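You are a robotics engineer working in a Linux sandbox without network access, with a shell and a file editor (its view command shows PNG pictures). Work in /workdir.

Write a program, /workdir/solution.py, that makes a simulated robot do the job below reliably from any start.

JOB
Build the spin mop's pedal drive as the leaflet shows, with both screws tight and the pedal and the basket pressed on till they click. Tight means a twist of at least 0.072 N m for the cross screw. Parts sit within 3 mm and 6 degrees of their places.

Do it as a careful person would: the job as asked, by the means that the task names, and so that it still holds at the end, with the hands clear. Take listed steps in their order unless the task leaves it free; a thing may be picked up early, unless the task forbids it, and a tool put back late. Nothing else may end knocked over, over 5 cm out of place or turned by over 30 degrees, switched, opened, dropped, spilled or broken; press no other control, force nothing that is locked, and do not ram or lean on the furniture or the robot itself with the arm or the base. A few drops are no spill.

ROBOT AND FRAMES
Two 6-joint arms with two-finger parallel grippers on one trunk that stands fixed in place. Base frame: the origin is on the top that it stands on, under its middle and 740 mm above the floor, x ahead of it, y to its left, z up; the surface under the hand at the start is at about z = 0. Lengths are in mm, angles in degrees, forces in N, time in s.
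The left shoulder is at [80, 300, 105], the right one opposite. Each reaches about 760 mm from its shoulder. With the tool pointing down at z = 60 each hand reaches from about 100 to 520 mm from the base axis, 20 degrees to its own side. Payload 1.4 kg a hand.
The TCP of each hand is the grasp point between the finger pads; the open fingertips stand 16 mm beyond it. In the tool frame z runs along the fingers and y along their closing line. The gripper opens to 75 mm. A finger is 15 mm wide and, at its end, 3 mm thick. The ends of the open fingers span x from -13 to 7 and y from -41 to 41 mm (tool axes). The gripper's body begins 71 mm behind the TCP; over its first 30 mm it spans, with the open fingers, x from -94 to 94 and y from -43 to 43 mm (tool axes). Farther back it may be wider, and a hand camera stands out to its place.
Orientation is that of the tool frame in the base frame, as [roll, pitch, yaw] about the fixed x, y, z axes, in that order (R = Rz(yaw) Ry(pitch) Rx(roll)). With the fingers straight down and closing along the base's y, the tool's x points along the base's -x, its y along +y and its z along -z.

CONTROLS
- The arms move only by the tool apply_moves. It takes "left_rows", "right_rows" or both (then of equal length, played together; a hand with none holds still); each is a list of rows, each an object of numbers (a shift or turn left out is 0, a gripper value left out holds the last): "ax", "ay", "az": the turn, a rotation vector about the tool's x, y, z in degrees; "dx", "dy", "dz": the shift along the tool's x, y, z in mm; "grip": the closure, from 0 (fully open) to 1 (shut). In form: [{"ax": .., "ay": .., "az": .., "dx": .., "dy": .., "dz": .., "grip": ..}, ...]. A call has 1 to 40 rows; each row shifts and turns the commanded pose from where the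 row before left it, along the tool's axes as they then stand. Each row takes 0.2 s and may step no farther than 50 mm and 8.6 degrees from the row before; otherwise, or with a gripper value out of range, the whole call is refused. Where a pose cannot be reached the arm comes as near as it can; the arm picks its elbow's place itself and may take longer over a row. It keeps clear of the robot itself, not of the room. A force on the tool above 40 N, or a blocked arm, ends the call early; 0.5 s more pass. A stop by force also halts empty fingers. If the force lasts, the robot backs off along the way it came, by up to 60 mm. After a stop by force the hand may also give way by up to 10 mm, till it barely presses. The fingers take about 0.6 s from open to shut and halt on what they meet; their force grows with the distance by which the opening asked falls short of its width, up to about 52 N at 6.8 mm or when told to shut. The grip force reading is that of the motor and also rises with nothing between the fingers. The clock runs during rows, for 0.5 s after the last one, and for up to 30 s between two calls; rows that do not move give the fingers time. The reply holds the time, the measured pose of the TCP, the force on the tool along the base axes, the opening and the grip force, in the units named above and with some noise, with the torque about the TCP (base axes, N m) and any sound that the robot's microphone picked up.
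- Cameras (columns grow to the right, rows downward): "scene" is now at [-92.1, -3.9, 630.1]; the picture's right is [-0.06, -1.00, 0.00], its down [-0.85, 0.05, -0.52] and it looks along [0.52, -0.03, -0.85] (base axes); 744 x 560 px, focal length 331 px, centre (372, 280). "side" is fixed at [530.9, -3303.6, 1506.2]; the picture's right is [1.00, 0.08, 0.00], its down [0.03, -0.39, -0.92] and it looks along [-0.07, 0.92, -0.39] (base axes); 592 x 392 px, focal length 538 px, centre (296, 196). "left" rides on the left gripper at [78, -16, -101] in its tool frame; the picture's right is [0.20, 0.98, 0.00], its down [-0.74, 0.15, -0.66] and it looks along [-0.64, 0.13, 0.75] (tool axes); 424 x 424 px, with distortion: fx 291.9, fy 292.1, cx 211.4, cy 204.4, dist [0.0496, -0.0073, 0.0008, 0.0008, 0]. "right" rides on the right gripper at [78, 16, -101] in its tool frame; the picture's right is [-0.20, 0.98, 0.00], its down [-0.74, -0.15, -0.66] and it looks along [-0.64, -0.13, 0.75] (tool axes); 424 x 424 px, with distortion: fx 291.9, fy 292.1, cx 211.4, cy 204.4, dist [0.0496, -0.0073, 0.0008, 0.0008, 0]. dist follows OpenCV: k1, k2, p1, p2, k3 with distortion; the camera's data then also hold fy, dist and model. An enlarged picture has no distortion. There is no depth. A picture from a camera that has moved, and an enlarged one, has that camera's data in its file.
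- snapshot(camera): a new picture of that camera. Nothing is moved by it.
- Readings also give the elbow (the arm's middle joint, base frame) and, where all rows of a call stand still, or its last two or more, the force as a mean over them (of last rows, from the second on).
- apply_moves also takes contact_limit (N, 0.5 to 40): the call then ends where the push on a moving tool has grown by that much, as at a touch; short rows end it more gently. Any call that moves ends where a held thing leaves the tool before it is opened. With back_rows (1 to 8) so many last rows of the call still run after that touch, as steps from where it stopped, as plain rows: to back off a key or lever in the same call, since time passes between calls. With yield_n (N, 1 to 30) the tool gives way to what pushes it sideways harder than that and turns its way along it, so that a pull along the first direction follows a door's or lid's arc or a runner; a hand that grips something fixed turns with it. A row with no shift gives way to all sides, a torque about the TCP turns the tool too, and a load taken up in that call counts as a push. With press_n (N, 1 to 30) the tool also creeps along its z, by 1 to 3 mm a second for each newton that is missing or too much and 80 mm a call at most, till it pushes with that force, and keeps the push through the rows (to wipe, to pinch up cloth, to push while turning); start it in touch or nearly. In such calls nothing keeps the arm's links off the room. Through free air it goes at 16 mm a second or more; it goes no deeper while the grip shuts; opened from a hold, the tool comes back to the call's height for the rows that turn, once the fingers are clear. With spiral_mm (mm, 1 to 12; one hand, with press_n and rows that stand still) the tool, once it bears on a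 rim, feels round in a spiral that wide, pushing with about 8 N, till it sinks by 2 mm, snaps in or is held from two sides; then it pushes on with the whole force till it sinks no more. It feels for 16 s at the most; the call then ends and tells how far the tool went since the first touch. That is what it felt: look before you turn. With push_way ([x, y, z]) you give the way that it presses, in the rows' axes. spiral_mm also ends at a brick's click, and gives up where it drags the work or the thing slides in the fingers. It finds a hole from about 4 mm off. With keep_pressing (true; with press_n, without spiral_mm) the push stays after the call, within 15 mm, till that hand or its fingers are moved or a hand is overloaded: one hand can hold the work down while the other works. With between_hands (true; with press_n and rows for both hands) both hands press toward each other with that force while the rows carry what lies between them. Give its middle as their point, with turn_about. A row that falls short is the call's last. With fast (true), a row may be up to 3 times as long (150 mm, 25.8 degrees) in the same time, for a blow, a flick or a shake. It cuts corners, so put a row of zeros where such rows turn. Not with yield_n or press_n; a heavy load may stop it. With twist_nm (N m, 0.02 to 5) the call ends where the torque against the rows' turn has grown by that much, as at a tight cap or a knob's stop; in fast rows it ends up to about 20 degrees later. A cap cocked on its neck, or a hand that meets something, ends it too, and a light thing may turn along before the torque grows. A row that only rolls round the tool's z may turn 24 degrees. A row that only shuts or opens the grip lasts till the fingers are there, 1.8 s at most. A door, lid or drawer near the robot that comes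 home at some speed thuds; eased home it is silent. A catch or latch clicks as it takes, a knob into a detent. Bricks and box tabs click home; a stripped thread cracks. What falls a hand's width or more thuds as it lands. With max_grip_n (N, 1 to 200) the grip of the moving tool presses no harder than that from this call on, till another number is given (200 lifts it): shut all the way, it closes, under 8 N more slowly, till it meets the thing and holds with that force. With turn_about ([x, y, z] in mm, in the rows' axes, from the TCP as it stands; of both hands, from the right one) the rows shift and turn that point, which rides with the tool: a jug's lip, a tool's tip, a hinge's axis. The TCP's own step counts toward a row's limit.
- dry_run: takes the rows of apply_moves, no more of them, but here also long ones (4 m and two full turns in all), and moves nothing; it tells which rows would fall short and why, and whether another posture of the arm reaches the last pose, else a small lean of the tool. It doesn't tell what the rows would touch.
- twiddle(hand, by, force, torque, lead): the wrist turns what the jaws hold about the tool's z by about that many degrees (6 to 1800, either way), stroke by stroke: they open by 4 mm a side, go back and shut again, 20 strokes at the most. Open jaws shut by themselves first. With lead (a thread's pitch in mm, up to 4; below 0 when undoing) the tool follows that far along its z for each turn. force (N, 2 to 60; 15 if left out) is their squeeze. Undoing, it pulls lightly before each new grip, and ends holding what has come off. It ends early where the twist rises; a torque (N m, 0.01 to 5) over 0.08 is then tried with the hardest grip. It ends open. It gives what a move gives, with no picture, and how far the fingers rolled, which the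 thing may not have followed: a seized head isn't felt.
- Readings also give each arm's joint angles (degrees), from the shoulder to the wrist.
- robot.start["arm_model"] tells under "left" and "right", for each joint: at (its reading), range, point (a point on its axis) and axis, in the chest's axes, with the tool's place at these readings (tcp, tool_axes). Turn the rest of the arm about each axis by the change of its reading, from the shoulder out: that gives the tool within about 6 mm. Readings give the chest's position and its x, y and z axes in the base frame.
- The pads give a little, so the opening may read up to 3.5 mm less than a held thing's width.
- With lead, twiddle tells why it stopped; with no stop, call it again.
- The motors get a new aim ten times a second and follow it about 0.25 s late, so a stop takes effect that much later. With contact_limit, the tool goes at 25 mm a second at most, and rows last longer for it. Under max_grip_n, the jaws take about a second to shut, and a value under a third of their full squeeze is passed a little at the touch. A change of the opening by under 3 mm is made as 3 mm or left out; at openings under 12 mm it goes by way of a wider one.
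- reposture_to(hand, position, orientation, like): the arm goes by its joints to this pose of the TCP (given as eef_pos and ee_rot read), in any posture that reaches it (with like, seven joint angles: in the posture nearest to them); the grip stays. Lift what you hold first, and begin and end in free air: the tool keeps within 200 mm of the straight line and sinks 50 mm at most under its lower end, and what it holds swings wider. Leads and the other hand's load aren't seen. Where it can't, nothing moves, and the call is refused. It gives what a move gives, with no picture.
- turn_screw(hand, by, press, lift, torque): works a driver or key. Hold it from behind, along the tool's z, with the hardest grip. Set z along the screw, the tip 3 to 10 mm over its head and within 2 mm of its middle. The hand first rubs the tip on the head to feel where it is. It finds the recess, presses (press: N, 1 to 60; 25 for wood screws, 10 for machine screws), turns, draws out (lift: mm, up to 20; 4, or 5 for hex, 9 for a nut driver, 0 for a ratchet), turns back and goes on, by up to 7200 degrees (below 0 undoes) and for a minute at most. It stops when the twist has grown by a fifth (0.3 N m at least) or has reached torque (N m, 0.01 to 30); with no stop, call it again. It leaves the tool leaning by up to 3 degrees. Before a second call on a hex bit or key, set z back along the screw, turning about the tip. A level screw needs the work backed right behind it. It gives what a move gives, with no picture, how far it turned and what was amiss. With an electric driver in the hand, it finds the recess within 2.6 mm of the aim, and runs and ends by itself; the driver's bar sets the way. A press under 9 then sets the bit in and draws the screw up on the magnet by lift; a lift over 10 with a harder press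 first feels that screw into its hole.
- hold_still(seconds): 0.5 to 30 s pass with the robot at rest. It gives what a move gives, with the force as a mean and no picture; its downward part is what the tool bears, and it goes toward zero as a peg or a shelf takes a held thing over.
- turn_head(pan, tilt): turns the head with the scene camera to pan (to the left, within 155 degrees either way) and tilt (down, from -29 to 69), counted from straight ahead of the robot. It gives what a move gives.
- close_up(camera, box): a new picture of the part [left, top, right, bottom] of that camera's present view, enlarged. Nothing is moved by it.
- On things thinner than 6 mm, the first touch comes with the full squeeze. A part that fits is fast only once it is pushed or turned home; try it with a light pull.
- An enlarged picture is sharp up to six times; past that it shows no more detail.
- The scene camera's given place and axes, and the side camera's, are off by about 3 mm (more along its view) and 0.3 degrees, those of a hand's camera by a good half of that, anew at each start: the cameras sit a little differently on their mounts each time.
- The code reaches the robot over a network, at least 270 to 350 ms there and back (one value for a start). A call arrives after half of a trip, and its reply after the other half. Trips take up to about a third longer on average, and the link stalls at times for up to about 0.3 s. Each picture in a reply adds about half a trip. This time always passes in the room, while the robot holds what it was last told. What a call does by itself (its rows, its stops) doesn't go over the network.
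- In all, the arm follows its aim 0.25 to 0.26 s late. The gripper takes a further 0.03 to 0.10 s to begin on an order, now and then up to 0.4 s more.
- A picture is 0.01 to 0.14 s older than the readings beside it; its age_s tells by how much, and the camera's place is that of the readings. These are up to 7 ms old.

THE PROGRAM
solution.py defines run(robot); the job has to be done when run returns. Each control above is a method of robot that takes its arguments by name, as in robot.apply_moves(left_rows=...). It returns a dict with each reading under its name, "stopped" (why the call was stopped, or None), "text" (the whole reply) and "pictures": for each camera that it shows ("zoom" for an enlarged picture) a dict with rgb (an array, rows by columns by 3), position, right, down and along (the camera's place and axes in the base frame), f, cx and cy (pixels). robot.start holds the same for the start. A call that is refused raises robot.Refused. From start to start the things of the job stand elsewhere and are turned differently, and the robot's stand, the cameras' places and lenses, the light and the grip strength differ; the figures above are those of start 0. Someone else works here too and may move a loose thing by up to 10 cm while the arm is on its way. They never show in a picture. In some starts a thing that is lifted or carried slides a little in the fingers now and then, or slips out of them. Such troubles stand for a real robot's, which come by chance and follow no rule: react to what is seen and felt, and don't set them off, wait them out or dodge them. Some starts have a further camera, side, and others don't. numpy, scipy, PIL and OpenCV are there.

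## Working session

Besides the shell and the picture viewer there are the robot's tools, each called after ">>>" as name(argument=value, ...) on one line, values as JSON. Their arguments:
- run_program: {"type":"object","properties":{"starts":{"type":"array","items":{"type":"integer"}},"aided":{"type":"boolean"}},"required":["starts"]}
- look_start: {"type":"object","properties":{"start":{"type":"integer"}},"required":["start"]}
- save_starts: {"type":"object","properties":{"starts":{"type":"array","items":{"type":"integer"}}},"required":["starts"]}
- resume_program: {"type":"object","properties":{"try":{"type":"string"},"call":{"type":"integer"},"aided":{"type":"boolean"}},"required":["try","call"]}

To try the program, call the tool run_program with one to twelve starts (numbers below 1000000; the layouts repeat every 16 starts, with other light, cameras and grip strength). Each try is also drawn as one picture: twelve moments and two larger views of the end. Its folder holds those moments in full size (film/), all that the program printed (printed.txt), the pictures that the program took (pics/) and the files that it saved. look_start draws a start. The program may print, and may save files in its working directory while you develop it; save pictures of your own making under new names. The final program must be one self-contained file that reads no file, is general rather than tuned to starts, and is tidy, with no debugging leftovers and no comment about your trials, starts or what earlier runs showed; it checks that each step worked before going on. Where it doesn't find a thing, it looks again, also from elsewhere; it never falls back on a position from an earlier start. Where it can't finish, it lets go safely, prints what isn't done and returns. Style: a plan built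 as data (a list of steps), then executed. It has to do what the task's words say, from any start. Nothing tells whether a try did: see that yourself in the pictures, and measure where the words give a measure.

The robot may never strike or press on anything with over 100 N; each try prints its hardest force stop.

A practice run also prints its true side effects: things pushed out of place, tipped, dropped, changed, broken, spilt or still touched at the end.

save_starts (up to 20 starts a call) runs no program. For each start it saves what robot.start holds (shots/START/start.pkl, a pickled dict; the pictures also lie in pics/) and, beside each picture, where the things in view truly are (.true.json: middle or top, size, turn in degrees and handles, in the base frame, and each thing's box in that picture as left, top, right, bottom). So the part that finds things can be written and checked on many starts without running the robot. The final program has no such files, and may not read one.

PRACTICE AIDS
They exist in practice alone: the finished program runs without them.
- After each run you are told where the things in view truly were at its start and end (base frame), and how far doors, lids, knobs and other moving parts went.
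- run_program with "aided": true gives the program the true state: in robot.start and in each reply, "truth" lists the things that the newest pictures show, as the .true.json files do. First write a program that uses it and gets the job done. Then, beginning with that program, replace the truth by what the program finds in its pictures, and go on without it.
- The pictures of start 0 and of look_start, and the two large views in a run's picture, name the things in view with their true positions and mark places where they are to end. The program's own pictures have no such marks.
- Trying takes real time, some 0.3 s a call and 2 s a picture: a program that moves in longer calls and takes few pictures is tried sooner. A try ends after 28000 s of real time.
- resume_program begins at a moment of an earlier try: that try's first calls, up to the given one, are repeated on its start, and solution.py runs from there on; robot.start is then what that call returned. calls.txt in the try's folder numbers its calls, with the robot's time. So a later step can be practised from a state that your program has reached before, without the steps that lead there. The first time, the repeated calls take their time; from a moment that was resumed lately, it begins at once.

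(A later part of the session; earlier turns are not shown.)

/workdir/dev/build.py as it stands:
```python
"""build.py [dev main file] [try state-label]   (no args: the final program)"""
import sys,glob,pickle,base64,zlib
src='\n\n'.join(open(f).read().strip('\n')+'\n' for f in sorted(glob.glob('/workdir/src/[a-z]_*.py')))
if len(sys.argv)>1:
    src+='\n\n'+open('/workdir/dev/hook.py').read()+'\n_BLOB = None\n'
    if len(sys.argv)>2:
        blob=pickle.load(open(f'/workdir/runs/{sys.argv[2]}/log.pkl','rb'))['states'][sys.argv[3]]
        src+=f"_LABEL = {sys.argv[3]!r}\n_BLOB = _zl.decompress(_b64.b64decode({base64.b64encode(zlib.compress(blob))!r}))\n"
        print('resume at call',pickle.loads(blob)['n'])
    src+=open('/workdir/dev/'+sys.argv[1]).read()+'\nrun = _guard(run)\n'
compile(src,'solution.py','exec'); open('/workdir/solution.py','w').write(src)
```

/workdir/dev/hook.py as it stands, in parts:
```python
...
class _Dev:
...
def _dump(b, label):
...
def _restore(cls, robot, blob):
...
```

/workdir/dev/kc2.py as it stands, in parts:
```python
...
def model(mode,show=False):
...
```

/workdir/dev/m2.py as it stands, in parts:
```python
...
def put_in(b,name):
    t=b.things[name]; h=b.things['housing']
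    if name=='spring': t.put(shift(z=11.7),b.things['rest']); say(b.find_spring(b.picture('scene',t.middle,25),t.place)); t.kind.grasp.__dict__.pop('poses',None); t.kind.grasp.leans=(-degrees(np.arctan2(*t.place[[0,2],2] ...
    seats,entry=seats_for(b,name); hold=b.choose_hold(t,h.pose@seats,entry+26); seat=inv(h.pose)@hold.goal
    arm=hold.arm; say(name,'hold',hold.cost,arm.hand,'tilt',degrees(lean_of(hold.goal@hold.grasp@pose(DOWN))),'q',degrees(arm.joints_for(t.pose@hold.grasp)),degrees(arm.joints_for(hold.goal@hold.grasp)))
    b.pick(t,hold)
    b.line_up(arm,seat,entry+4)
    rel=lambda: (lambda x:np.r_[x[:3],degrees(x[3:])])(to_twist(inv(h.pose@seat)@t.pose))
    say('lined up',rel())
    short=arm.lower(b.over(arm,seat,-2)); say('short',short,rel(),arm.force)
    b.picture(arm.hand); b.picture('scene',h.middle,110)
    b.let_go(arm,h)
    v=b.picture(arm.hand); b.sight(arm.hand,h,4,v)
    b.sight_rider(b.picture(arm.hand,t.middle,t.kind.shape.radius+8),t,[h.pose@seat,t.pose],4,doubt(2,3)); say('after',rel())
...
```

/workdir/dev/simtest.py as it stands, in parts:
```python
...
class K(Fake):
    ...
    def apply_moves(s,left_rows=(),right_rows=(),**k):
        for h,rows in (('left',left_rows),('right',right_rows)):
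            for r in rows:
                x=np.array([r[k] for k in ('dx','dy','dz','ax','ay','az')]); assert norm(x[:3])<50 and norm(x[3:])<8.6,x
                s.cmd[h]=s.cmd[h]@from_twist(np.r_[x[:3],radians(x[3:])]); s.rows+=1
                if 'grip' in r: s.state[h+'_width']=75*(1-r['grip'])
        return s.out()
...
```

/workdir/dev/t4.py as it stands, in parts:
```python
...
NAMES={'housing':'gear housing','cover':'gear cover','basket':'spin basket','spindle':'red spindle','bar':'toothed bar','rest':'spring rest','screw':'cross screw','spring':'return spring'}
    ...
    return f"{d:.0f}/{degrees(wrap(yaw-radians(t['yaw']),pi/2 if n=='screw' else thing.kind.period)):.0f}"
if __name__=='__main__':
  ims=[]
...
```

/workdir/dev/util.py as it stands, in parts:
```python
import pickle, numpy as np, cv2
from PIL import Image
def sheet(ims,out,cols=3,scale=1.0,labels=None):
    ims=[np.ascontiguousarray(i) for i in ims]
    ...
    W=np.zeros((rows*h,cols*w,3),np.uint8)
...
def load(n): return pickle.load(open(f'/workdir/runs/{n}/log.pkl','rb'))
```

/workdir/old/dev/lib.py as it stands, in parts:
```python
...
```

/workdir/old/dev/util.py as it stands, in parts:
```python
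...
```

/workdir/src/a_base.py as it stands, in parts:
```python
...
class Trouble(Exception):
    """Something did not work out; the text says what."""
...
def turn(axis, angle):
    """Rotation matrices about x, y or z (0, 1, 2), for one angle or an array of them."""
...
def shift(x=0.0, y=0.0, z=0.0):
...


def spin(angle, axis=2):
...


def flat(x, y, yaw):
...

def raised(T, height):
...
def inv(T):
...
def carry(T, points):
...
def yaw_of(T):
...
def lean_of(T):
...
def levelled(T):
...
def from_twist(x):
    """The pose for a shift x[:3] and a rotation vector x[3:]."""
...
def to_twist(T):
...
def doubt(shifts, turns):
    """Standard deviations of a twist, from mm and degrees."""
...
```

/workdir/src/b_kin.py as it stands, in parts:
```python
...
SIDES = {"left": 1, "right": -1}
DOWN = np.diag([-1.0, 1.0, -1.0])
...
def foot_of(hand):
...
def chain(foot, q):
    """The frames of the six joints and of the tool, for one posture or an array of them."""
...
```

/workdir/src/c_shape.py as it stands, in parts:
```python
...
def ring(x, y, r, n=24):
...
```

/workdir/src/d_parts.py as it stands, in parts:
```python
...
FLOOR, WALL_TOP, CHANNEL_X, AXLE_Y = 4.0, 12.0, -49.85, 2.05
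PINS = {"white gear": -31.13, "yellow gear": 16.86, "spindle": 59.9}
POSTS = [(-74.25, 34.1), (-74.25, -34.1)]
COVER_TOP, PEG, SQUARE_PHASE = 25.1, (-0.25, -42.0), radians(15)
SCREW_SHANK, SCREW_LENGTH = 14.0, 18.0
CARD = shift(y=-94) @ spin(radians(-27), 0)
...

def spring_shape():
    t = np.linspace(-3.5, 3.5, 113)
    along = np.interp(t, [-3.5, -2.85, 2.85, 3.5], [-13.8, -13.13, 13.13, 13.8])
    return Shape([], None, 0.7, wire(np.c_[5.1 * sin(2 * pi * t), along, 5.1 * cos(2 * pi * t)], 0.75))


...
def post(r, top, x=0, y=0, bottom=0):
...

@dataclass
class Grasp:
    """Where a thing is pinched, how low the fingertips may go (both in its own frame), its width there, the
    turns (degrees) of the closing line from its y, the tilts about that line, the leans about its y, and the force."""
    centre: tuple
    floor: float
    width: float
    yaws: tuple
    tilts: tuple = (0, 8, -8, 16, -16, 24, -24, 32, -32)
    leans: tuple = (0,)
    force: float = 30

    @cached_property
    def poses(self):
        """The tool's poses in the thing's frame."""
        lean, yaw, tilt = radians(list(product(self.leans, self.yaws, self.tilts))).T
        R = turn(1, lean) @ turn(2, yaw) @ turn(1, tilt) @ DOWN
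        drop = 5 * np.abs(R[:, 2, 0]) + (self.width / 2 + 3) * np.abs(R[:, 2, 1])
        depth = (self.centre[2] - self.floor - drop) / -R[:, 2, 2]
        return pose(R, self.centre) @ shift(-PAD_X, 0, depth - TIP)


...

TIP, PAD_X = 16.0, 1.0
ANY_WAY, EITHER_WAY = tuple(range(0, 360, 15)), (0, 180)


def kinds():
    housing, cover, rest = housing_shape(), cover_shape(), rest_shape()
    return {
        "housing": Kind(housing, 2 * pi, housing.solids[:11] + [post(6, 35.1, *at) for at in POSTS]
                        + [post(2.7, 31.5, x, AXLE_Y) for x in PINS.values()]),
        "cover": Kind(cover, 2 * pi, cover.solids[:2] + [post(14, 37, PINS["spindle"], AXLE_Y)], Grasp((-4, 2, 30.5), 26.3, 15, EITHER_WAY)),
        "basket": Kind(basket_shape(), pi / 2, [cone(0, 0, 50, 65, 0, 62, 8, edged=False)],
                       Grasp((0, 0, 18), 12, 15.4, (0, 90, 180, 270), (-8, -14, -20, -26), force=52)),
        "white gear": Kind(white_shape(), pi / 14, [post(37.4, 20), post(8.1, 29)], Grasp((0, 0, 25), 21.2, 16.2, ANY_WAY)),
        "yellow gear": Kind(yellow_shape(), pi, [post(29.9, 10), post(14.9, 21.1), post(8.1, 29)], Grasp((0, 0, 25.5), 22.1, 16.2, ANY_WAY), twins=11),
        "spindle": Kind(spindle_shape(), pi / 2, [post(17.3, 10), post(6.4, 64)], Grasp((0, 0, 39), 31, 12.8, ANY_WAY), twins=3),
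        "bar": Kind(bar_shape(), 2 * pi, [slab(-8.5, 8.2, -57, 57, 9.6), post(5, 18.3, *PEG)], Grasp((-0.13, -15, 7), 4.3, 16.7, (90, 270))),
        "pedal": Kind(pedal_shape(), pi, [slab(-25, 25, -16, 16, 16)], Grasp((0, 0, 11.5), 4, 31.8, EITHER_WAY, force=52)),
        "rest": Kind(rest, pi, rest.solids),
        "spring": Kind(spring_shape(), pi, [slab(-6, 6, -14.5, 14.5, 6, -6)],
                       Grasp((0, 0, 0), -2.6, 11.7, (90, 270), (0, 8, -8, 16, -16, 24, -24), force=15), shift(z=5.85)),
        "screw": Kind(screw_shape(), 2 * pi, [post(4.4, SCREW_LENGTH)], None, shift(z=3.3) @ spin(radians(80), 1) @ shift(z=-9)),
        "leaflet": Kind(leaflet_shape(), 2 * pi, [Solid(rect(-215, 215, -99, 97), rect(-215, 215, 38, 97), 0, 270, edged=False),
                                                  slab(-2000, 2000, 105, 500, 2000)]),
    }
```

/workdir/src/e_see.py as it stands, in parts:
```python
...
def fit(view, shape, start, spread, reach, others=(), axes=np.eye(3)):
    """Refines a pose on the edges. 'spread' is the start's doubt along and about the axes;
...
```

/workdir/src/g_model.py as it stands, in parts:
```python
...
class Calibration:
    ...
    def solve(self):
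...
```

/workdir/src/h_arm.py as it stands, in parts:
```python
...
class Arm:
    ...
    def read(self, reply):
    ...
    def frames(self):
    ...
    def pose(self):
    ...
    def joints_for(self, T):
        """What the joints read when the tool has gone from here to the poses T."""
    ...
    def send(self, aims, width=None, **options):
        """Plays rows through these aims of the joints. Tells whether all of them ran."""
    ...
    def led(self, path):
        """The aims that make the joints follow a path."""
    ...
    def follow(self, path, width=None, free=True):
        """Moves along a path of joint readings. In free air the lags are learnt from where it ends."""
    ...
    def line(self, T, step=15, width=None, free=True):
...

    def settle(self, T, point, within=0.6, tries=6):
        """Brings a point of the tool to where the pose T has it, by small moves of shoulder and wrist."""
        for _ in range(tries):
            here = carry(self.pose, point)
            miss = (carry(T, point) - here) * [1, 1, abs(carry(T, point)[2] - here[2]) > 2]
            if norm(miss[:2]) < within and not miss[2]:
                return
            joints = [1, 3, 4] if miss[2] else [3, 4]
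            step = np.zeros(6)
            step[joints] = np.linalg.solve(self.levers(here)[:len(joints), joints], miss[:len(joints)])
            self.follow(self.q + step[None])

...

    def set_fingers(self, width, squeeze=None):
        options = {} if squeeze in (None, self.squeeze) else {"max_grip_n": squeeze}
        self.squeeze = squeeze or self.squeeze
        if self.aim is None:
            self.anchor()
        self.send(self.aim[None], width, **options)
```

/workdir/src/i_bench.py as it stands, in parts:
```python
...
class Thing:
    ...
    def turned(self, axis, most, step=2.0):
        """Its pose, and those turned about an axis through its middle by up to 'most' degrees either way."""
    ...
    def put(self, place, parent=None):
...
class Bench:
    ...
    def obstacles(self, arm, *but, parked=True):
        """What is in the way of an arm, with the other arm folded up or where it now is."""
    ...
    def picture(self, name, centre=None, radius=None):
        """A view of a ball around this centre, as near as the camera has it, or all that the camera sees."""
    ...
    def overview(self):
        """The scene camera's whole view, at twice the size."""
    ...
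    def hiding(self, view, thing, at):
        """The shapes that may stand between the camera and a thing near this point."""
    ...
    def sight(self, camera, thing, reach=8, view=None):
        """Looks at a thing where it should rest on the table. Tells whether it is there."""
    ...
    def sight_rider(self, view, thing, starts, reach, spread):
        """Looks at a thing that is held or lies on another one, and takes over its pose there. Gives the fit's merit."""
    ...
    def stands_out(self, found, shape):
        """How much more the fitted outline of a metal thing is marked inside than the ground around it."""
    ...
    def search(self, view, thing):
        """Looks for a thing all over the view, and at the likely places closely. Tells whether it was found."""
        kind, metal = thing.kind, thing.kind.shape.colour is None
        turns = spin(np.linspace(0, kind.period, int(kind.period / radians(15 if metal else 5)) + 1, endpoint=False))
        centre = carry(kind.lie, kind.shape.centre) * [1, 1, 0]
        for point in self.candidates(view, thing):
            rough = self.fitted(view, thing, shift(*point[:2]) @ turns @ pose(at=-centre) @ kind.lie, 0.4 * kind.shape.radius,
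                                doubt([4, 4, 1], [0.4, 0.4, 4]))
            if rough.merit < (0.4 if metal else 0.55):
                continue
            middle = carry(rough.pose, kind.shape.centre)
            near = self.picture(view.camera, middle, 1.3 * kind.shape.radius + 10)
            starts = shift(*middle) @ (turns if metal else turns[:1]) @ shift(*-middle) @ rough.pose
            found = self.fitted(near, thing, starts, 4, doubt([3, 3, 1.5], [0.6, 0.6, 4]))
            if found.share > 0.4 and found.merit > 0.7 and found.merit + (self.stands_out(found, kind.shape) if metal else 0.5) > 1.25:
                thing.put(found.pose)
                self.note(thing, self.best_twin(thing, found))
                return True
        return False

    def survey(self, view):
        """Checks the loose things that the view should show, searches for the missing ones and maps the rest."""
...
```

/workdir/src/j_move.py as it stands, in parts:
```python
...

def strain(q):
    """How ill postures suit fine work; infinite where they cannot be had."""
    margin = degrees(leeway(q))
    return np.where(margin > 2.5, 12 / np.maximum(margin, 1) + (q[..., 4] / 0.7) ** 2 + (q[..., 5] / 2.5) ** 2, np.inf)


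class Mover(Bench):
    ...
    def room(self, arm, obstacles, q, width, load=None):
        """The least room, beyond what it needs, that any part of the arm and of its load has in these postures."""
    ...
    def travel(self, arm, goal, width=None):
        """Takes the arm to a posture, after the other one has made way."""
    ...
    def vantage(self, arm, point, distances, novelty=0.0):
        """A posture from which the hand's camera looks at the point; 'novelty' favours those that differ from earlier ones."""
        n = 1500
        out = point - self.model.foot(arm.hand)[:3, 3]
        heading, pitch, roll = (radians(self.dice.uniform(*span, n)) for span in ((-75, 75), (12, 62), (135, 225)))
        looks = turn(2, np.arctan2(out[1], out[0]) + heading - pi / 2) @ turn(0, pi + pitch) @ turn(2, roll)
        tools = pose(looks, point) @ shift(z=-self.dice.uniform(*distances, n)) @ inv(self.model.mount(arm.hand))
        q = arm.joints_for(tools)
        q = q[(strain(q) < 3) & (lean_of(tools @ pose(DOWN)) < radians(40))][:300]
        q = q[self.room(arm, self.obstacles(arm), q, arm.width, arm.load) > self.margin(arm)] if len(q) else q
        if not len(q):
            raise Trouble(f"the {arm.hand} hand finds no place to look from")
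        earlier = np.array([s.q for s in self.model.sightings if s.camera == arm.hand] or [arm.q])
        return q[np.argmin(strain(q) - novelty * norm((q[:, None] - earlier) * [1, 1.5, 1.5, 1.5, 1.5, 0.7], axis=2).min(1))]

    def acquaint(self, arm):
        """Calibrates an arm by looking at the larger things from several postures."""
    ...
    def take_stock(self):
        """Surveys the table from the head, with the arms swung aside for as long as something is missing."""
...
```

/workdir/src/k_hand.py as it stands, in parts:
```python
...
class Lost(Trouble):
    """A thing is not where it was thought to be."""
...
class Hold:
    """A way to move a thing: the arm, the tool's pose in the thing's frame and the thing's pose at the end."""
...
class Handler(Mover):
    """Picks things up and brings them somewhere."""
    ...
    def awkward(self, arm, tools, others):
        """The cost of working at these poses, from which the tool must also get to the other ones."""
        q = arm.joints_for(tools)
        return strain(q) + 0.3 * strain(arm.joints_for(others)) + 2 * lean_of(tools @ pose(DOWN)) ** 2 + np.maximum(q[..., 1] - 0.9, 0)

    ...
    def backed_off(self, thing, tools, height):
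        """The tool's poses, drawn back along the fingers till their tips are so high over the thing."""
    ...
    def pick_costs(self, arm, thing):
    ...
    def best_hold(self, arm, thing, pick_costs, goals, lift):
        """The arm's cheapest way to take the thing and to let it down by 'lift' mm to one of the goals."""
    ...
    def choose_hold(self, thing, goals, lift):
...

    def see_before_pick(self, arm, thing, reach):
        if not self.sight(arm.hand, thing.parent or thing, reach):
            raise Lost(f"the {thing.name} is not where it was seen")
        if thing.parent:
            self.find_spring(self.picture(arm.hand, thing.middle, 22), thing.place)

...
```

```bash
cd /workdir/dev && cat > t10.py <<'E'
from lib import *
for run in ('013_start16','013_start18','012_start19','012_start23'):
  prev={}; rows={h:[] for h in SIDES}
  for n,name,k,r in load(run)['calls']:
    if 'aim' not in k: continue
    h=k['hand']; p=prev.get(h); prev[h]=k
    if p is None: continue
    fr=chain(foot_of(h),k['q']); out=turn(2,k['q'][0])[:,0]
    lever=[(carry(fr[5],[0,0,-40])-fr[j][:3,3])@out/400 for j in range(6)]
    rows[h].append(np.r_[degrees(k['q']-k['aim']),degrees(k['q']-p['q']),lever,k['rows']])
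  for h in SIDES:
    A=np.array(rows[h])
    if len(A)<25: continue
    for j in range(6):
        m=(np.abs(A[:,6+j])>.3)&(A[:,18]<=4); s=np.sign(A[m,6+j]); x=A[m,12+j]
        X=np.c_[np.ones(m.sum()),s,x,x*s] if j in(1,2,3) else np.c_[np.ones(m.sum()),s]
        c=np.linalg.lstsq(X,A[m,j],rcond=None)[0]; c0=np.linalg.lstsq(X[:,:2],A[m,j],rcond=None)[0]
        print(run,h,j,m.sum(),c0,(A[m,j]-X[:,:2]@c0).std().round(2),'|',c,(A[m,j]-X@c).std().round(2),np.percentile(x,[0,100]) if m.any() else '')
E
python t10.py
```

```text
013_start16 left 0 31 [-0.02 -0.2 ] 0.21 | [-0.02 -0.2 ] 0.21 [0.45 1.27]
013_start16 left 1 56 [ 0.41 -0.74] 0.41 | [ 0.36 -0.06  0.03 -0.71] 0.37 [0.4  1.22]
013_start16 left 2 78 [-0.21 -0.34] 0.49 | [ 0.12 -0.72 -0.52  0.61] 0.49 [0.54 0.75]
013_start16 left 3 86 [ 0.12 -0.31] 0.36 | [ 0.08 -0.28  0.69 -0.45] 0.36 [-0.08  0.13]
013_start16 left 4 48 [-0.07 -0.27] 0.2 | [-0.07 -0.27] 0.2 [-0.02  0.04]
013_start16 left 5 35 [-0.05 -0.17] 0.21 | [-0.05 -0.17] 0.21 [-0.02  0.04]
013_start16 right 0 8 [ 0.14 -0.26] 0.18 | [ 0.14 -0.26] 0.18 [0.86 1.04]
013_start16 right 1 13 [ 0.1  -0.54] 0.16 | [ 0.68  0.36 -0.78 -1.15] 0.12 [0.69 1.05]
013_start16 right 2 19 [-0.01 -0.46] 0.29 | [ 3.78  3.88 -5.72 -6.57] 0.2 [0.64 0.69]
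013_start16 right 3 25 [ 0.29 -0.14] 0.27 | [-0.61 -0.54 18.97  7.69] 0.21 [0.03 0.06]
013_start16 right 4 11 [-0.11 -0.23] 0.12 | [-0.11 -0.23] 0.12 [0.01 0.02]
013_start16 right 5 5 [ 0. -0.] 0.19 | [ 0. -0.] 0.19 [0.01 0.01]
013_start18 left 0 2 [ 0.18 -0.09] 0.0 | [ 0.18 -0.09] 0.0 [0.89 1.17]
013_start18 left 1 8 [-0.13 -0.39] 0.3 | [ 1.53 -2.71 -1.65  2.39] 0.14 [0.84 1.12]
013_start18 left 2 8 [ 0.18 -0.18] 0.22 | [ 2.05 -0.53 -2.78  0.52] 0.22 [0.66 0.68]
013_start18 left 3 10 [-0.15 -0.23] 0.17 | [  0.54   0.39 -11.47 -10.39] 0.14 [0.05 0.07]
013_start18 left 4 4 [-0.19 -0.32] 0.12 | [-0.19 -0.32] 0.12 [0.02 0.02]
013_start18 left 5 1 [-0.05  0.05] 0.0 | [-0.05  0.05] 0.0 [0.02 0.02]
```

```bash
cd /workdir && python3 - <<'E'
def sub(f,a,b,n=1):
    s=open(f).read(); assert a in s,(f,a); open(f,'w').write(s.replace(a,b) if n==0 else s.replace(a,b,n))
s=open('src/h_arm.py').read()
a=s.index('    def settle('); b=s.index('    def set_fingers(')
s=s[:a]+'''    def lifted(self, T, height):
        """The posture from which the shoulder alone lets the tool down by this much, to the pose T."""
        q = self.joints_for(T)
        return q - np.eye(6)[1] * height / norm(T[:2, 3] - self.model.frames(self.hand, q)[1][:2, 3])

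    def hover(self, T, height, step=8):
        self.line(self.model.frames(self.hand, self.lifted(T, height), self.slack)[-1], step)

    def settle(self, T, point, within=0.45):
        """Moves the wrist till the shoulder alone would let a point of the tool down to where the pose T has it."""
        for tries in range(10):
            here = carry(self.pose, point)
            levers = self.levers(here)
            step = np.linalg.solve(levers[:, [1, 3, 4]], carry(T, point) - here)[1:]
            step *= np.abs(step) * norm(levers[:, 3:5], axis=0) > within + 0.04 * tries
            if not step.any():
                return
            self.follow(self.q + np.r_[0, 0, 0, step, 0][None])

    def sink(self, T, point, patience=1.5):
        """Lets a point of the tool down by the shoulder alone, to the height that the pose T has it at, or till the
        shoulder has fallen behind by 'patience' degrees. Gives how far it has stayed above that height."""
        behind, aim = 0.0, self.led(self.q[None])[0]
        aim[1] = self.q[1] - self.lag[0, 1] - radians(0.2)
        for _ in range(60):
            here = carry(self.pose, point)
            above, lever = here[2] - carry(T, point)[2], -self.levers(here)[2, 1]
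            if above < 0.8 or behind > radians(patience):
                break
            step = np.clip(0.7 * above / lever, radians(0.25), radians(0.6 + 100 / lever))
            aim = aim + step * np.eye(6)[1]
            if not self.send(aim[None]):
                break
            moved = (here[2] - carry(self.pose, point)[2]) / lever
            behind = 0.0 if moved > 0.6 * step else behind + step - moved
        return carry(self.pose, point)[2] - carry(T, point)[2]

'''+s[b:]
open('src/h_arm.py','w').write(s)
sub('src/j_move.py','''@ shift(z=-self.dice.uniform(*distances, n))''','''@ shift(z=-self.dice.uniform(*distances, n)) @ PAST_FINGERS''')
sub('src/j_move.py','''def strain(q):''','''PAST_FINGERS = spin(radians(-17), 0)


def strain(q):''')
sub('src/d_parts.py','''def spring_shape():''','''def spring_shape(phase=0.0):''')
sub('src/d_parts.py','5.1 * sin(2 * pi * t), along, 5.1 * cos(2 * pi * t)]','5.1 * sin(2 * pi * t + phase), along, 5.1 * cos(2 * pi * t + phase)]')
sub('src/d_parts.py','''    leans: tuple = (0,)
    force: float = 30
''','''    leans: tuple = (0,)
    force: float = 30
    pad: float = PAD_X
''')
sub('src/d_parts.py','''TIP, PAD_X = 16.0, 1.0
''','')
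sub('src/d_parts.py','''@dataclass
class Grasp:''','''TIP, PAD_X = 16.0, 1.0


@dataclass
class Grasp:''')
sub('src/d_parts.py','''    pad: float = PAD_X
''','')
sub('src/d_parts.py','''@dataclass
class Kind:''','''class HeadGrasp(Grasp):
    """A lying screw's head, pinched from behind and above at that corner of the fingertips which is lowest."""

    @cached_property
    def poses(self):
        lean, yaw = radians(list(product(self.leans, self.yaws))).T
        upright = lean < radians(-65)
        x, depth = np.where(upright, 1.5, np.where(yaw > 0, -1.2, 4.0)), np.where(upright, 3.2, 2.9)
        return pose(turn(1, lean) @ turn(2, yaw) @ DOWN, self.centre) @ shift(-x, 0, depth - TIP)


@dataclass
class Kind:''')
sub('src/d_parts.py','''[post(4.4, SCREW_LENGTH)], None, shift''','''[post(4.4, SCREW_LENGTH)],
                      HeadGrasp((0, 0, 15.5), 0, 8.7, EITHER_WAY, leans=(-38, -42, -46, -72, -80, -88), force=25), shift''')
s=open('src/k_hand.py').read()
a=s.index('    def see_before_pick(')
s=s[:a]+'''    def free_spots(self, thing):
        """Poses in which the thing could lie on the table, well clear of all else."""
        x, y = (grid.ravel() for grid in np.mgrid[140:500:30, -420:421:30])
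        reach = thing.kind.shape.radius + 22
        rim = np.c_[np.r_[ring(0, 0, reach, 12), ring(0, 0, reach / 2, 6), [[0, 0]]], np.full(19, 12)]
        free = self.obstacles(self.arms["left"], thing).room(carry(shift(x, y), rim), 0).min(1) > 11
        centre = carry(thing.kind.lie, thing.kind.shape.centre) * [1, 1, 0]
        turns = spin(radians(np.arange(0, 360, 360 if thing.kind.grasp.yaws is ANY_WAY else 20)))
        return (shift(x[free], y[free])[:, None] @ turns @ pose(at=-centre) @ thing.kind.lie).reshape(-1, 4, 4)

    def choose_relay(self, thing, goals, lift):
        """The best hold for laying the thing down on the table somewhere, from where it can then be taken to a goal."""
        grasps, spots, start = thing.kind.grasp.poses, self.free_spots(thing), (thing.place, thing.parent, thing.spot)
        picks = {arm: self.pick_costs(arm, thing) for arm in self.arms.values()}
        first, second = np.full((2, len(spots)), np.inf)
        for arm in picks:
            there = self.awkward(arm, spots[:, None] @ grasps, raised(spots[:, None] @ grasps, 40))
            last = self.awkward(arm, goals[:, None] @ grasps, raised(goals[:, None] @ grasps, lift)).min(0)
            first, second = np.minimum(first, (there + picks[arm]).min(1)), np.minimum(second, (there + last).min(1))
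        best, costs = Hold(np.inf), first + second + self.dice.uniform(0, 0.5, len(spots))
        for spot in spots[np.argsort(costs)[:min(25, np.isfinite(costs).sum())]]:
            hold = min((self.best_hold(arm, thing, picks[arm], spot[None], 40) for arm in picks), key=lambda hold: hold.cost)
            thing.put(spot)
            hold.cost += self.choose_hold(thing, goals, lift).cost
            thing.place, thing.parent, thing.spot = start
            best = min(best, hold, key=lambda hold: hold.cost)
        return best

    def see_before_pick(self, arm, thing, reach):
        if not self.sight(arm.hand, thing.parent or thing, reach):
            raise Lost(f"the {thing.name} is not where it was seen")
        if thing.parent:
            self.see_spring(self.picture(arm.hand, thing.middle, 20))

    def see_spring(self, view):
        """Finds how the spring lies on its rest, and how its coil is turned."""
        spring, rest = self.things["spring"], self.things["rest"]
        others, rolls = self.hiding(view, spring, spring.middle), radians(np.arange(0, 360, 24))
        starts = rest.pose @ shift(x=np.array([-1, 1])[:, None], z=SPRING_ON_REST) @ spin(rolls, 1)
        found = max((fit(view, spring_shape(), T, doubt([0.6, 0.4, 0.4], [0.5, 8, 1]), 0.6, others, rest.pose[:3, :3])
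                     for T in starts.reshape(-1, 4, 4)), key=lambda f: f.merit)
        place = inv(rest.pose) @ found.pose
        say('spring', found.merit, place[:3, 3], degrees(np.arctan2(place[0, 2], place[2, 2])))
        if found.merit < 0.5:
            raise Lost("the spring is not on its rest")
        spring.kind.shape, spring.place = spring_shape(np.arctan2(place[0, 2], place[2, 2])), pose(at=place[:3, 3])

    def pick(self, thing, hold):
        arm, grasp = hold.arm, thing.kind.grasp
        pinch = carry(inv(hold.grasp), grasp.centre)
        self.acquaint(arm)
        if self.model.frames(arm.hand, arm.joints_for(thing.pose @ hold.grasp))[-1][2, 0] < -0.35:
            self.travel(arm, self.vantage(arm, thing.middle, (170, 220)), grasp.width + 2 * self.GAP)
            self.see_before_pick(arm, thing, 12)
        self.travel(arm, arm.joints_for(self.backed_off(thing, thing.pose @ hold.grasp, 30)), grasp.width + 2 * self.GAP)
        self.see_before_pick(arm, thing, 12)
        top = carry(thing.pose, [*grasp.centre[:2], 2 * grasp.centre[2] - grasp.floor])[2] if thing.name != "spindle" else 45
        arm.hover(thing.pose @ hold.grasp, 14)
        self.see_before_pick(arm, thing, 4)
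        target = thing.pose @ hold.grasp
        n0 = _Dev.n
        arm.settle(target, pinch)
        n1 = _Dev.n
        short = arm.sink(target, pinch)
        say('pick short', short, 'calls', n1 - n0, _Dev.n - n1, 'miss', carry(inv(target) @ arm.pose, pinch) - pinch)
        arm.set_fingers(0, grasp.force)
        say('closed', arm.width, arm.reply[arm.hand + '_grip_force'], 'miss', carry(inv(target) @ arm.pose, pinch) - pinch)
        held = inv(arm.pose) @ thing.pose
        twist = to_twist(held @ hold.grasp)[3:] * [0, 1, 0]
        arm.load = thing
        thing.put(pose(at=carry(held, grasp.centre) * [1, 0, 1]) @ from_twist(np.r_[0, 0, 0, twist]) @ pose(at=-pinch) @ inv(hold.grasp), arm)
        arm.line(raised(arm.pose, 25), 8)
        self.see_load(arm)

    def see_load(self, arm, reach=3):
        thing = arm.load
        view = self.picture(arm.hand, thing.middle, thing.kind.shape.radius + reach + 3)
        return self.sight_rider(view, thing, [thing.pose], reach, self.IN_HAND) > self.GOOD

    def line_up(self, arm, host, seat, height):
        """Brings the load to where the shoulder alone lets it down to this height over its seat, looking on the way."""
        def over(height):
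            return raised(host.pose @ seat, height) @ inv(arm.load.place)

        self.travel(arm, arm.joints_for(over(height + 24)))
        self.see_load(arm)
        self.sight(arm.hand, host, 8)
        arm.hover(over(height), 5)
        self.sight(arm.hand, host, 4)
        arm.settle(over(height), arm.load.place[:3, 3])
        return over

    def let_go(self, arm, parent):
        thing = arm.load
        place = inv(parent.pose) @ thing.pose if parent else levelled(thing.pose @ inv(thing.kind.lie)) @ thing.kind.lie
        arm.follow(arm.q[None], free=False)
        arm.set_fingers(thing.kind.grasp.width + 2 * self.LET_GO)
        arm.load = None
        thing.put(place, parent)
        arm.follow(arm.q - np.outer([0.3, 0.6, 1], [0, 12 / norm(arm.levers(arm.pose[:3, 3])[:, 1]), 0, 0, 0, 0]))
        arm.line(self.backed_off(thing, arm.pose, 25), 6)

    def lay_down(self, arm, place):
        tool = place @ inv(arm.load.place)
        self.travel(arm, arm.joints_for(raised(tool, 40)))
        self.see_load(arm)
        tool = place @ inv(arm.load.place)
        arm.hover(tool, 9)
        arm.sink(tool, arm.load.place[:3, 3], 1.0)
        self.let_go(arm, None)

    def fetch(self, thing, goals, lift):
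        """Takes the thing in a hand so that it can get to one of the goals, by way of the table if need be."""
        for _ in range(3):
            hold = self.choose_hold(thing, goals, lift)
            relay = self.choose_relay(thing, goals, lift) if hold.cost > 9 and not thing.parent else Hold(np.inf)
            say(thing.name, 'direct', hold.cost, 'relay', relay.cost)
            if hold.cost < relay.cost + 4:
                self.pick(thing, hold)
                return hold
            if relay.arm is None:
                break
            self.pick(thing, relay)
            self.lay_down(relay.arm, relay.goal)
        raise Trouble(f"no hand can bring the {thing.name} to its place")
'''
s=s.replace('''        top = carry(thing.pose, [*grasp.centre[:2], 2 * grasp.centre[2] - grasp.floor])[2] if thing.name != "spindle" else 45\n''','')
s=s.replace("self.model.frames(arm.hand, arm.joints_for(thing.pose @ hold.grasp))[-1][2, 0] < -0.35","(thing.pose @ hold.grasp)[2, 0] < -0.45")
open('src/k_hand.py','w').write(s)
sub('src/d_parts.py','SCREW_SHANK, SCREW_LENGTH = 14.0, 18.0','SCREW_SHANK, SCREW_LENGTH, SPRING_ON_REST = 14.0, 18.0, 11.6')
E
cat > dev/t11.py <<'E'
# planning feasibility on all layouts from the truth
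from lib import *
import json
from t4 import NAMES
say=lambda *a:None
def bench_for(n):
    class R: start=pickle.load(open(f'/workdir/shots/{n}/start.pkl','rb'))
    b=Handler(R); T={}
    for f in glob.glob(f'/workdir/shots/{n}/pics/*.true.json'):
        for t in json.load(open(f))['things']: T.setdefault(t['name'],[]).append(t)
    for name,t in b.things.items():
        k=name.rstrip(' 12'); c=T.get(NAMES.get(k,k))
        if not c or name in('spring','screw 2'): continue
        c=c[0]; P=flat(*c['centre'][:2],radians(c['yaw']))
        t.put(P@shift(y=29) if k=='housing' else P@t.kind.lie)
    if b.things['rest'].place is not None: b.things['spring'].put(shift(z=11.6),b.things['rest'])
    return b
def goals(b,name):
    S=lambda x,y,z,a:shift(x,y,z)@spin(radians(np.array(a,float)))
    if name=='bar': return S(CHANNEL_X,-42,4,[0]),9
    if name=='spring': return S(-52.5,30,9.9,[0,180]),9
    if name in PINS: return S(PINS[name],AXLE_Y,4,range(0,360,30)),27
    if name=='cover': return S(0,0,12,[0]),56
    if name=='pedal': return S(-50.1,-85,13.5,[0,180]),10
    if name=='basket': return S(PINS['spindle'],AXLE_Y,50,[20,110,200,290]),19
    return S(*POSTS[name=='screw 2'],31,range(0,360,10)),7
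if __name__=='__main__':
  for n in range(16):
    b=bench_for(n); h=b.things['housing']; out=[]; t0=time.time()
    s1=b.things['screw 1']
    b.things['screw 2'].put(flat(250,-150,1.0*n)@s1.kind.lie)
    for name in ['bar','spring','yellow gear','spindle','white gear','cover','screw 1','screw 2','pedal','basket']:
        t=b.things[name]; seats,entry=goals(b,name)
        if t.place is None: out.append(name[:3]+' ?'); t.put(seats[0],h); continue
        hold=b.choose_hold(t,h.pose@seats,entry+24); s=f'{name[:3]} {hold.cost:.0f}'+(hold.arm.hand[0] if hold.arm else '')
        if 'screw' in name and hold.arm: s+='ab'[int((t.pose@hold.grasp)[2,0]>0)]
        if hold.cost>9 and name!='spring': s+=f'/{b.choose_relay(t,h.pose@seats,entry+24).cost:.0f}'
        out.append(s); t.put(seats[0],h)
    print(n,' | '.join(out),round(time.time()-t0))
E
cd dev; python t11.py
```

```text
0 bar 5l | spr 8l | yel 1r | spi 1r | whi 2l | cov 6l | scr 9rb/inf | scr inf/inf | ped 2r | bas 2r 1
1 bar 6l | spr 8l | yel 1l | spi 1l | whi 1l | cov inf/inf | scr inf/inf | scr 11la/inf | ped inf/inf | bas inf/inf 1
2 bar 5l | spr 8r | yel 2r | spi 2r | whi 1r | cov inf/inf | scr inf/inf | scr 9rb/inf | ped 3r | bas 2r 1
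3 bar inf/inf | spr 8l | yel 1r | spi 2r | whi 2r | cov 4l | scr inf/inf | scr 10rb/inf | ped 3r | bas 2r 1
4 bar inf/inf | spr inf | yel 1r | spi 2r | whi 2l | cov inf/inf | scr ? | scr inf/inf | ped 5r | bas 3l 0
5 bar 5r | spr 8l | yel 1r | spi 2r | whi 1l | cov 3l | scr inf/inf | scr 9rb/inf | ped 4r | bas 2r 1
6 bar 5r | spr 8r | yel 1r | spi 2r | whi 1r | cov inf/inf | scr 12ra/inf | scr inf/inf | ped inf/inf | bas 2r 1
7 bar 5r | spr 8r | yel 1r | spi 2r | whi 2l | cov inf/inf | scr inf/inf | scr inf/inf | ped 6r | bas 2r 1
8 bar 5l | spr 8l | yel 2r | spi 2r | whi 1l | cov inf/inf | scr ? | scr 10rb/inf | ped 2r | bas 2r 0
9 bar inf/inf | spr 10r | yel 1r | spi 2r | whi 2r | cov 4l | scr inf/inf | scr 9rb/inf | ped 4r | bas 3r 1
10 bar 5l | spr 8l | yel 1r | spi 2r | whi 1l | cov 4l | scr ? | scr 11ra/inf | ped 2l | bas 2r 0
11 bar inf/inf | spr 8r | yel 1r | spi 1r | whi 1r | cov inf/inf | scr ? | scr 12ra/inf | ped 3r | bas 2r 0
12 bar inf/inf | spr 8l | yel 1r | spi 2r | whi 1l | cov inf/inf | scr ? | scr inf/inf | ped 2r | bas 2r 0
13 bar 5r | spr 8l | yel 1r | spi 1r | whi 2l | cov 5l | scr ? | scr inf/inf | ped 2r | bas 2r 0
14 bar inf/inf | spr 7l | yel 1l | spi 2r | whi 1l | cov 3l | scr 10rb/inf | scr 11la/inf | ped 2r | bas 3r 0
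15 bar 9l | spr 8l | yel 1r | spi 2l | whi 2l | cov 2l | scr ? | scr 9rb/inf | ped 3r | bas 2r 0
```

```bash
cd /workdir/dev && cat > t12.py <<'E'
from t11 import *
b=bench_for(2); h=b.things['housing']; t=b.things['cover']; seats,entry=goals(b,'cover'); G=h.pose@seats
print(len(b.free_spots(t)), len(b.free_spots(b.things['bar'])))
for arm in b.arms.values():
    print(arm.hand,b.pick_costs(arm,t).round(1)); g=t.kind.grasp.poses
    print(b.awkward(arm,G@g,raised(G@g,80)).round(1)); print(b.awkward(arm,G@g,raised(G@g,50)).round(1))
    print(degrees(arm.joints_for(G@g)).round())
E
python t12.py
```

```text
630 1044
left [inf inf inf inf inf inf inf inf inf 0.7 1.4 0.5 inf 0.5 inf 0.7 inf 1. ]
[nan nan nan nan nan nan inf nan 2.5 nan inf nan inf nan inf nan inf nan]
[nan nan nan nan nan nan inf nan 1.6 nan inf nan inf nan inf nan inf nan]
[[-54.  nan  nan  nan   0. -34.]
 [-55.  nan  nan  nan   4. -33.]
 [-53.  nan  nan  nan  -5. -35.]
 [-56.  nan  nan  nan   8. -31.]
 [-51.  nan  nan  nan -10. -36.]
 [-58.  nan  nan  nan  12. -28.]
 [-49.  56. -52. -23. -15. -36.]
 [-58.  nan  nan  nan  15. -26.]
 [-47.  46. -31. -40. -20. -36.]
 [-48.  nan  nan  nan   0. 140.]
 [-46.  51. -40. -16.  -5. 139.]
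 [-50.  nan  nan  nan   5. 142.]
 [-44.  43. -24. -31. -11. 138.]
 [-52.  nan  nan  nan   9. 145.]
 [-43.  38. -12. -43. -17. 137.]
 [-53.  nan  nan  nan  13. 148.]
 [-41.  35.  -2. -56. -23. 137.]
 [-55.  nan  nan  nan  17. 151.]]
right [nan nan nan nan nan nan nan nan nan nan nan nan nan nan nan nan nan nan]
[2.8 2.2 inf 2.1 inf 2.3 inf 2.8 inf inf inf 1.3 inf 1.3 inf 1.6 inf 2.2]
[2.7 2.1 4.6 2.1 inf 2.3 inf 2.8 inf 1.2 2.1 1.  inf 1.2 inf 1.5 inf 2.1]
[[  22.   22.    4.  -26.   -0. -110.]
 [  18.   20.    9.  -31.    8. -106.]
 [  26.   25.   -1.  -21.   -7. -114.]
 [  15.   19.   13.  -35.   16. -103.]
 [  29.   28.   -6.  -15.  -14. -118.]
 [  11.   19.   16.  -39.   24. -100.]
 [  33.   33.  -12.   -8.  -21. -123.]
 [   8.   20.   19.  -43.   32.  -97.]
 [  36.   38.  -20.    0.  -26. -128.]
 [  34.   31.   -8.  -22.   -0.   58.]
 [  37.   36.  -14.  -17.   -7.   55.]
 [  31.   27.   -3.  -27.    7.   61.]
 [  39.   41.  -21.  -10.  -13.   52.]
 [  28.   23.    2.  -32.   14.   64.]
 [  42.   47.  -28.   -3.  -18.   48.]
 [  24.   20.    6.  -36.   22.   66.]
 [  44.   54.  -36.    4.  -23.   44.]
 [  20.   18.   10.  -39.   30.   69.]]
```

```bash
cd /workdir && sed -i 's/np.maximum(q\[..., 1\] - 0.9, 0)/np.fmax(q[..., 1] - 0.9, 0)/' src/k_hand.py && cd dev && python t11.py
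```

```text
0 bar 5l | spr 8l | yel 1r | spi 1r | whi 2l | cov 6l | scr 9rb/13 | scr inf/13 | ped 2r | bas 2r 2
1 bar 6l | spr 8l | yel 1l | spi 1l | whi 1l | cov inf/4 | scr inf/14 | scr 11la/13 | ped inf/inf | bas inf/4 3
2 bar 5l | spr 8r | yel 2r | spi 2r | whi 1r | cov inf/4 | scr inf/14 | scr 9rb/13 | ped 3r | bas 2r 2
3 bar inf/7 | spr 8l | yel 1r | spi 2r | whi 2r | cov 4l | scr inf/14 | scr 10rb/13 | ped 3r | bas 2r 2
4 bar inf/9 | spr inf | yel 1r | spi 2r | whi 2l | cov inf/inf | scr ? | scr inf/inf | ped 5r | bas 3l 1
5 bar 5r | spr 8l | yel 1r | spi 2r | whi 1l | cov 3l | scr inf/inf | scr 9rb/13 | ped 4r | bas 2r 1
6 bar 5r | spr 8r | yel 1r | spi 2r | whi 1r | cov inf/3 | scr 12ra/13 | scr inf/13 | ped inf/inf | bas 2r 2
7 bar 5r | spr 8r | yel 1r | spi 2r | whi 2l | cov inf/3 | scr inf/13 | scr inf/13 | ped 6r | bas 2r 2
8 bar 5l | spr 8l | yel 2r | spi 2r | whi 1l | cov inf/4 | scr ? | scr 10rb/13 | ped 2r | bas 2r 1
9 bar inf/8 | spr 10r | yel 1r | spi 2r | whi 2r | cov 4l | scr inf/13 | scr 9rb/13 | ped 4r | bas 3r 2
10 bar 5l | spr 8l | yel 1r | spi 2r | whi 1l | cov 4l | scr ? | scr 11ra/13 | ped 2l | bas 2r 1
11 bar inf/6 | spr 8r | yel 1r | spi 1r | whi 1r | cov inf/3 | scr ? | scr 12ra/13 | ped 3r | bas 2r 2
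12 bar inf/7 | spr 8l | yel 1r | spi 2r | whi 1l | cov inf/4 | scr ? | scr inf/13 | ped 2r | bas 2r 2
13 bar 5r | spr 8l | yel 1r | spi 1r | whi 2l | cov 5l | scr ? | scr inf/13 | ped 2r | bas 2r 1
14 bar inf/7 | spr 7l | yel 1l | spi 2r | whi 1l | cov 3l | scr 10rb/13 | scr 11la/13 | ped 2r | bas 3r 2
15 bar 9l | spr 8l | yel 1r | spi 2l | whi 2l | cov 2l | scr ? | scr 9rb/13 | ped 3r | bas 2r 1
```

```bash
cd /workdir && python3 - <<'E'
def sub(f,a,b,n=1):
    s=open(f).read(); assert a in s,(f,a); open(f,'w').write(s.replace(a,b) if n==0 else s.replace(a,b,n))
sub('src/k_hand.py','def line_up(self, arm, host, seat, height):','def line_up(self, arm, host, seat, height, lift):')
sub('src/k_hand.py','over(height + 24)','over(lift)')
sub('src/i_bench.py','found.merit > 0.7 and found.merit + (self.stands_out(found, kind.shape) if metal else 0.5) > 1.25:','found.merit > 0.7 and found.merit + (self.stands_out(found, kind.shape) if metal else 0.5) > 1.25:')
E
cat > dev/m3.py <<'E'
def seats_for(b,name):
    S=lambda x,y,z,a:shift(x,y,z)@spin(np.array(a,float))
    if name=='bar': return S(CHANNEL_X,-42,4.3,[0]),5,33
    if name=='spring':
        end=carry(b.things['bar'].place,[0,57,0])[1]
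        return S(-52.5,(end+44.6)/2,10.2,[0,pi]),8,35
    if name=='yellow gear': return S(PINS[name],AXLE_Y,4.5,radians(np.arange(0,360,15))),27,48
    yy=yaw_of(b.things['yellow gear'].place) if name in('spindle','white gear') else 0
    if name=='spindle': return S(PINS[name],AXLE_Y,4.5,pi+pi/12-yy*22/12+np.arange(12)*pi/6),22,48
    if name=='white gear': return S(PINS[name],AXLE_Y,4.5,pi/28-(yy-pi)*10/28+np.arange(28)*pi/14),27,48
    if name=='cover': return S(0,0,12.5,[0]),33,72
    if name=='pedal': return b.things['bar'].place@S(*PEG,9.55,[0,pi]),9,36
    if name=='basket': return b.things['spindle'].place@S(0,0,46,SQUARE_PHASE+np.arange(4)*pi/2),18,38
    return S(*POSTS[name=='screw 2'],31,radians(np.arange(0,360,10))),6.5,30
def rel(b,t,seat):
    x=to_twist(inv(b.things['housing'].pose@seat)@t.pose); return np.r_[x[:3],degrees(x[3:])].round(1)
def check(b,arm,t,seat):
    h=b.things['housing']; b.sight(arm.hand,h,4)
    b.sight_rider(b.picture(arm.hand,t.middle,t.kind.shape.radius+8),t,[h.pose@seat,t.pose],3,doubt(1.5,2)); say('after',rel(b,t,seat))
def put_in(b,name):
    t=b.things[name]; h=b.things['housing']
    if name=='spring': t.put(shift(z=SPRING_ON_REST),b.things['rest'])
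    seats,entry,lift=seats_for(b,name); hold=b.fetch(t,h.pose@seats,lift); seat=inv(h.pose)@hold.goal; arm=hold.arm
    seat=seats[np.argmin([norm(to_twist(inv(s)@seat)[3:]) for s in seats])]
    say(name,arm.hand,'tilt',degrees(lean_of(hold.goal@hold.grasp@pose(DOWN))),'q',degrees(arm.joints_for(hold.goal@hold.grasp)))
    over=b.line_up(arm,h,seat,entry,lift); pt=t.place[:3,3]
    say('lined up',rel(b,t,seat))
    if entry>12:
        say('entered',arm.sink(over(entry-4),pt),rel(b,t,seat))
        arm.line(over(3),2.5,free=False); say('lowered',rel(b,t,seat),arm.force)
    say('short',arm.sink(over(-3),pt),rel(b,t,seat),arm.force)
    b.picture(arm.hand); b.picture('scene',t.middle,60)
    if name in('pedal','basket'):
        _dump(b,name+' on')
        for F in (5,10,15,20,26,32):
            r=robot_.apply_moves(**{arm.hand+'_rows':[{}]*10},press_n=F,push_way=(-arm.pose[2,:3]).tolist()); arm.read(r); arm.aim=None
            say('press',F,rel(b,t,seat),arm.force,r['text'][-300:] if F==5 else '')
        b.see_load(arm); say(rel(b,t,seat))
    b.let_go(arm,h); check(b,arm,t,seat)
    if 'screw' in name: b.picture('scene',t.middle,25)
def run(robot):
    global robot_; robot_=robot
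    names=['bar','spring','yellow gear','spindle','white gear','cover','screw 1','screw 2','pedal','basket']
    if _BLOB: b=_restore(Handler,robot,_BLOB); names=names[names.index(_LABEL):]
    else: b=Handler(robot); b.survey(b.overview()); b.take_stock()
    for name in names:
        _dump(b,name); put_in(b,name)
    _dump(b,'end')
E
python dev/build.py m3.py
```

```text
(no output)
```

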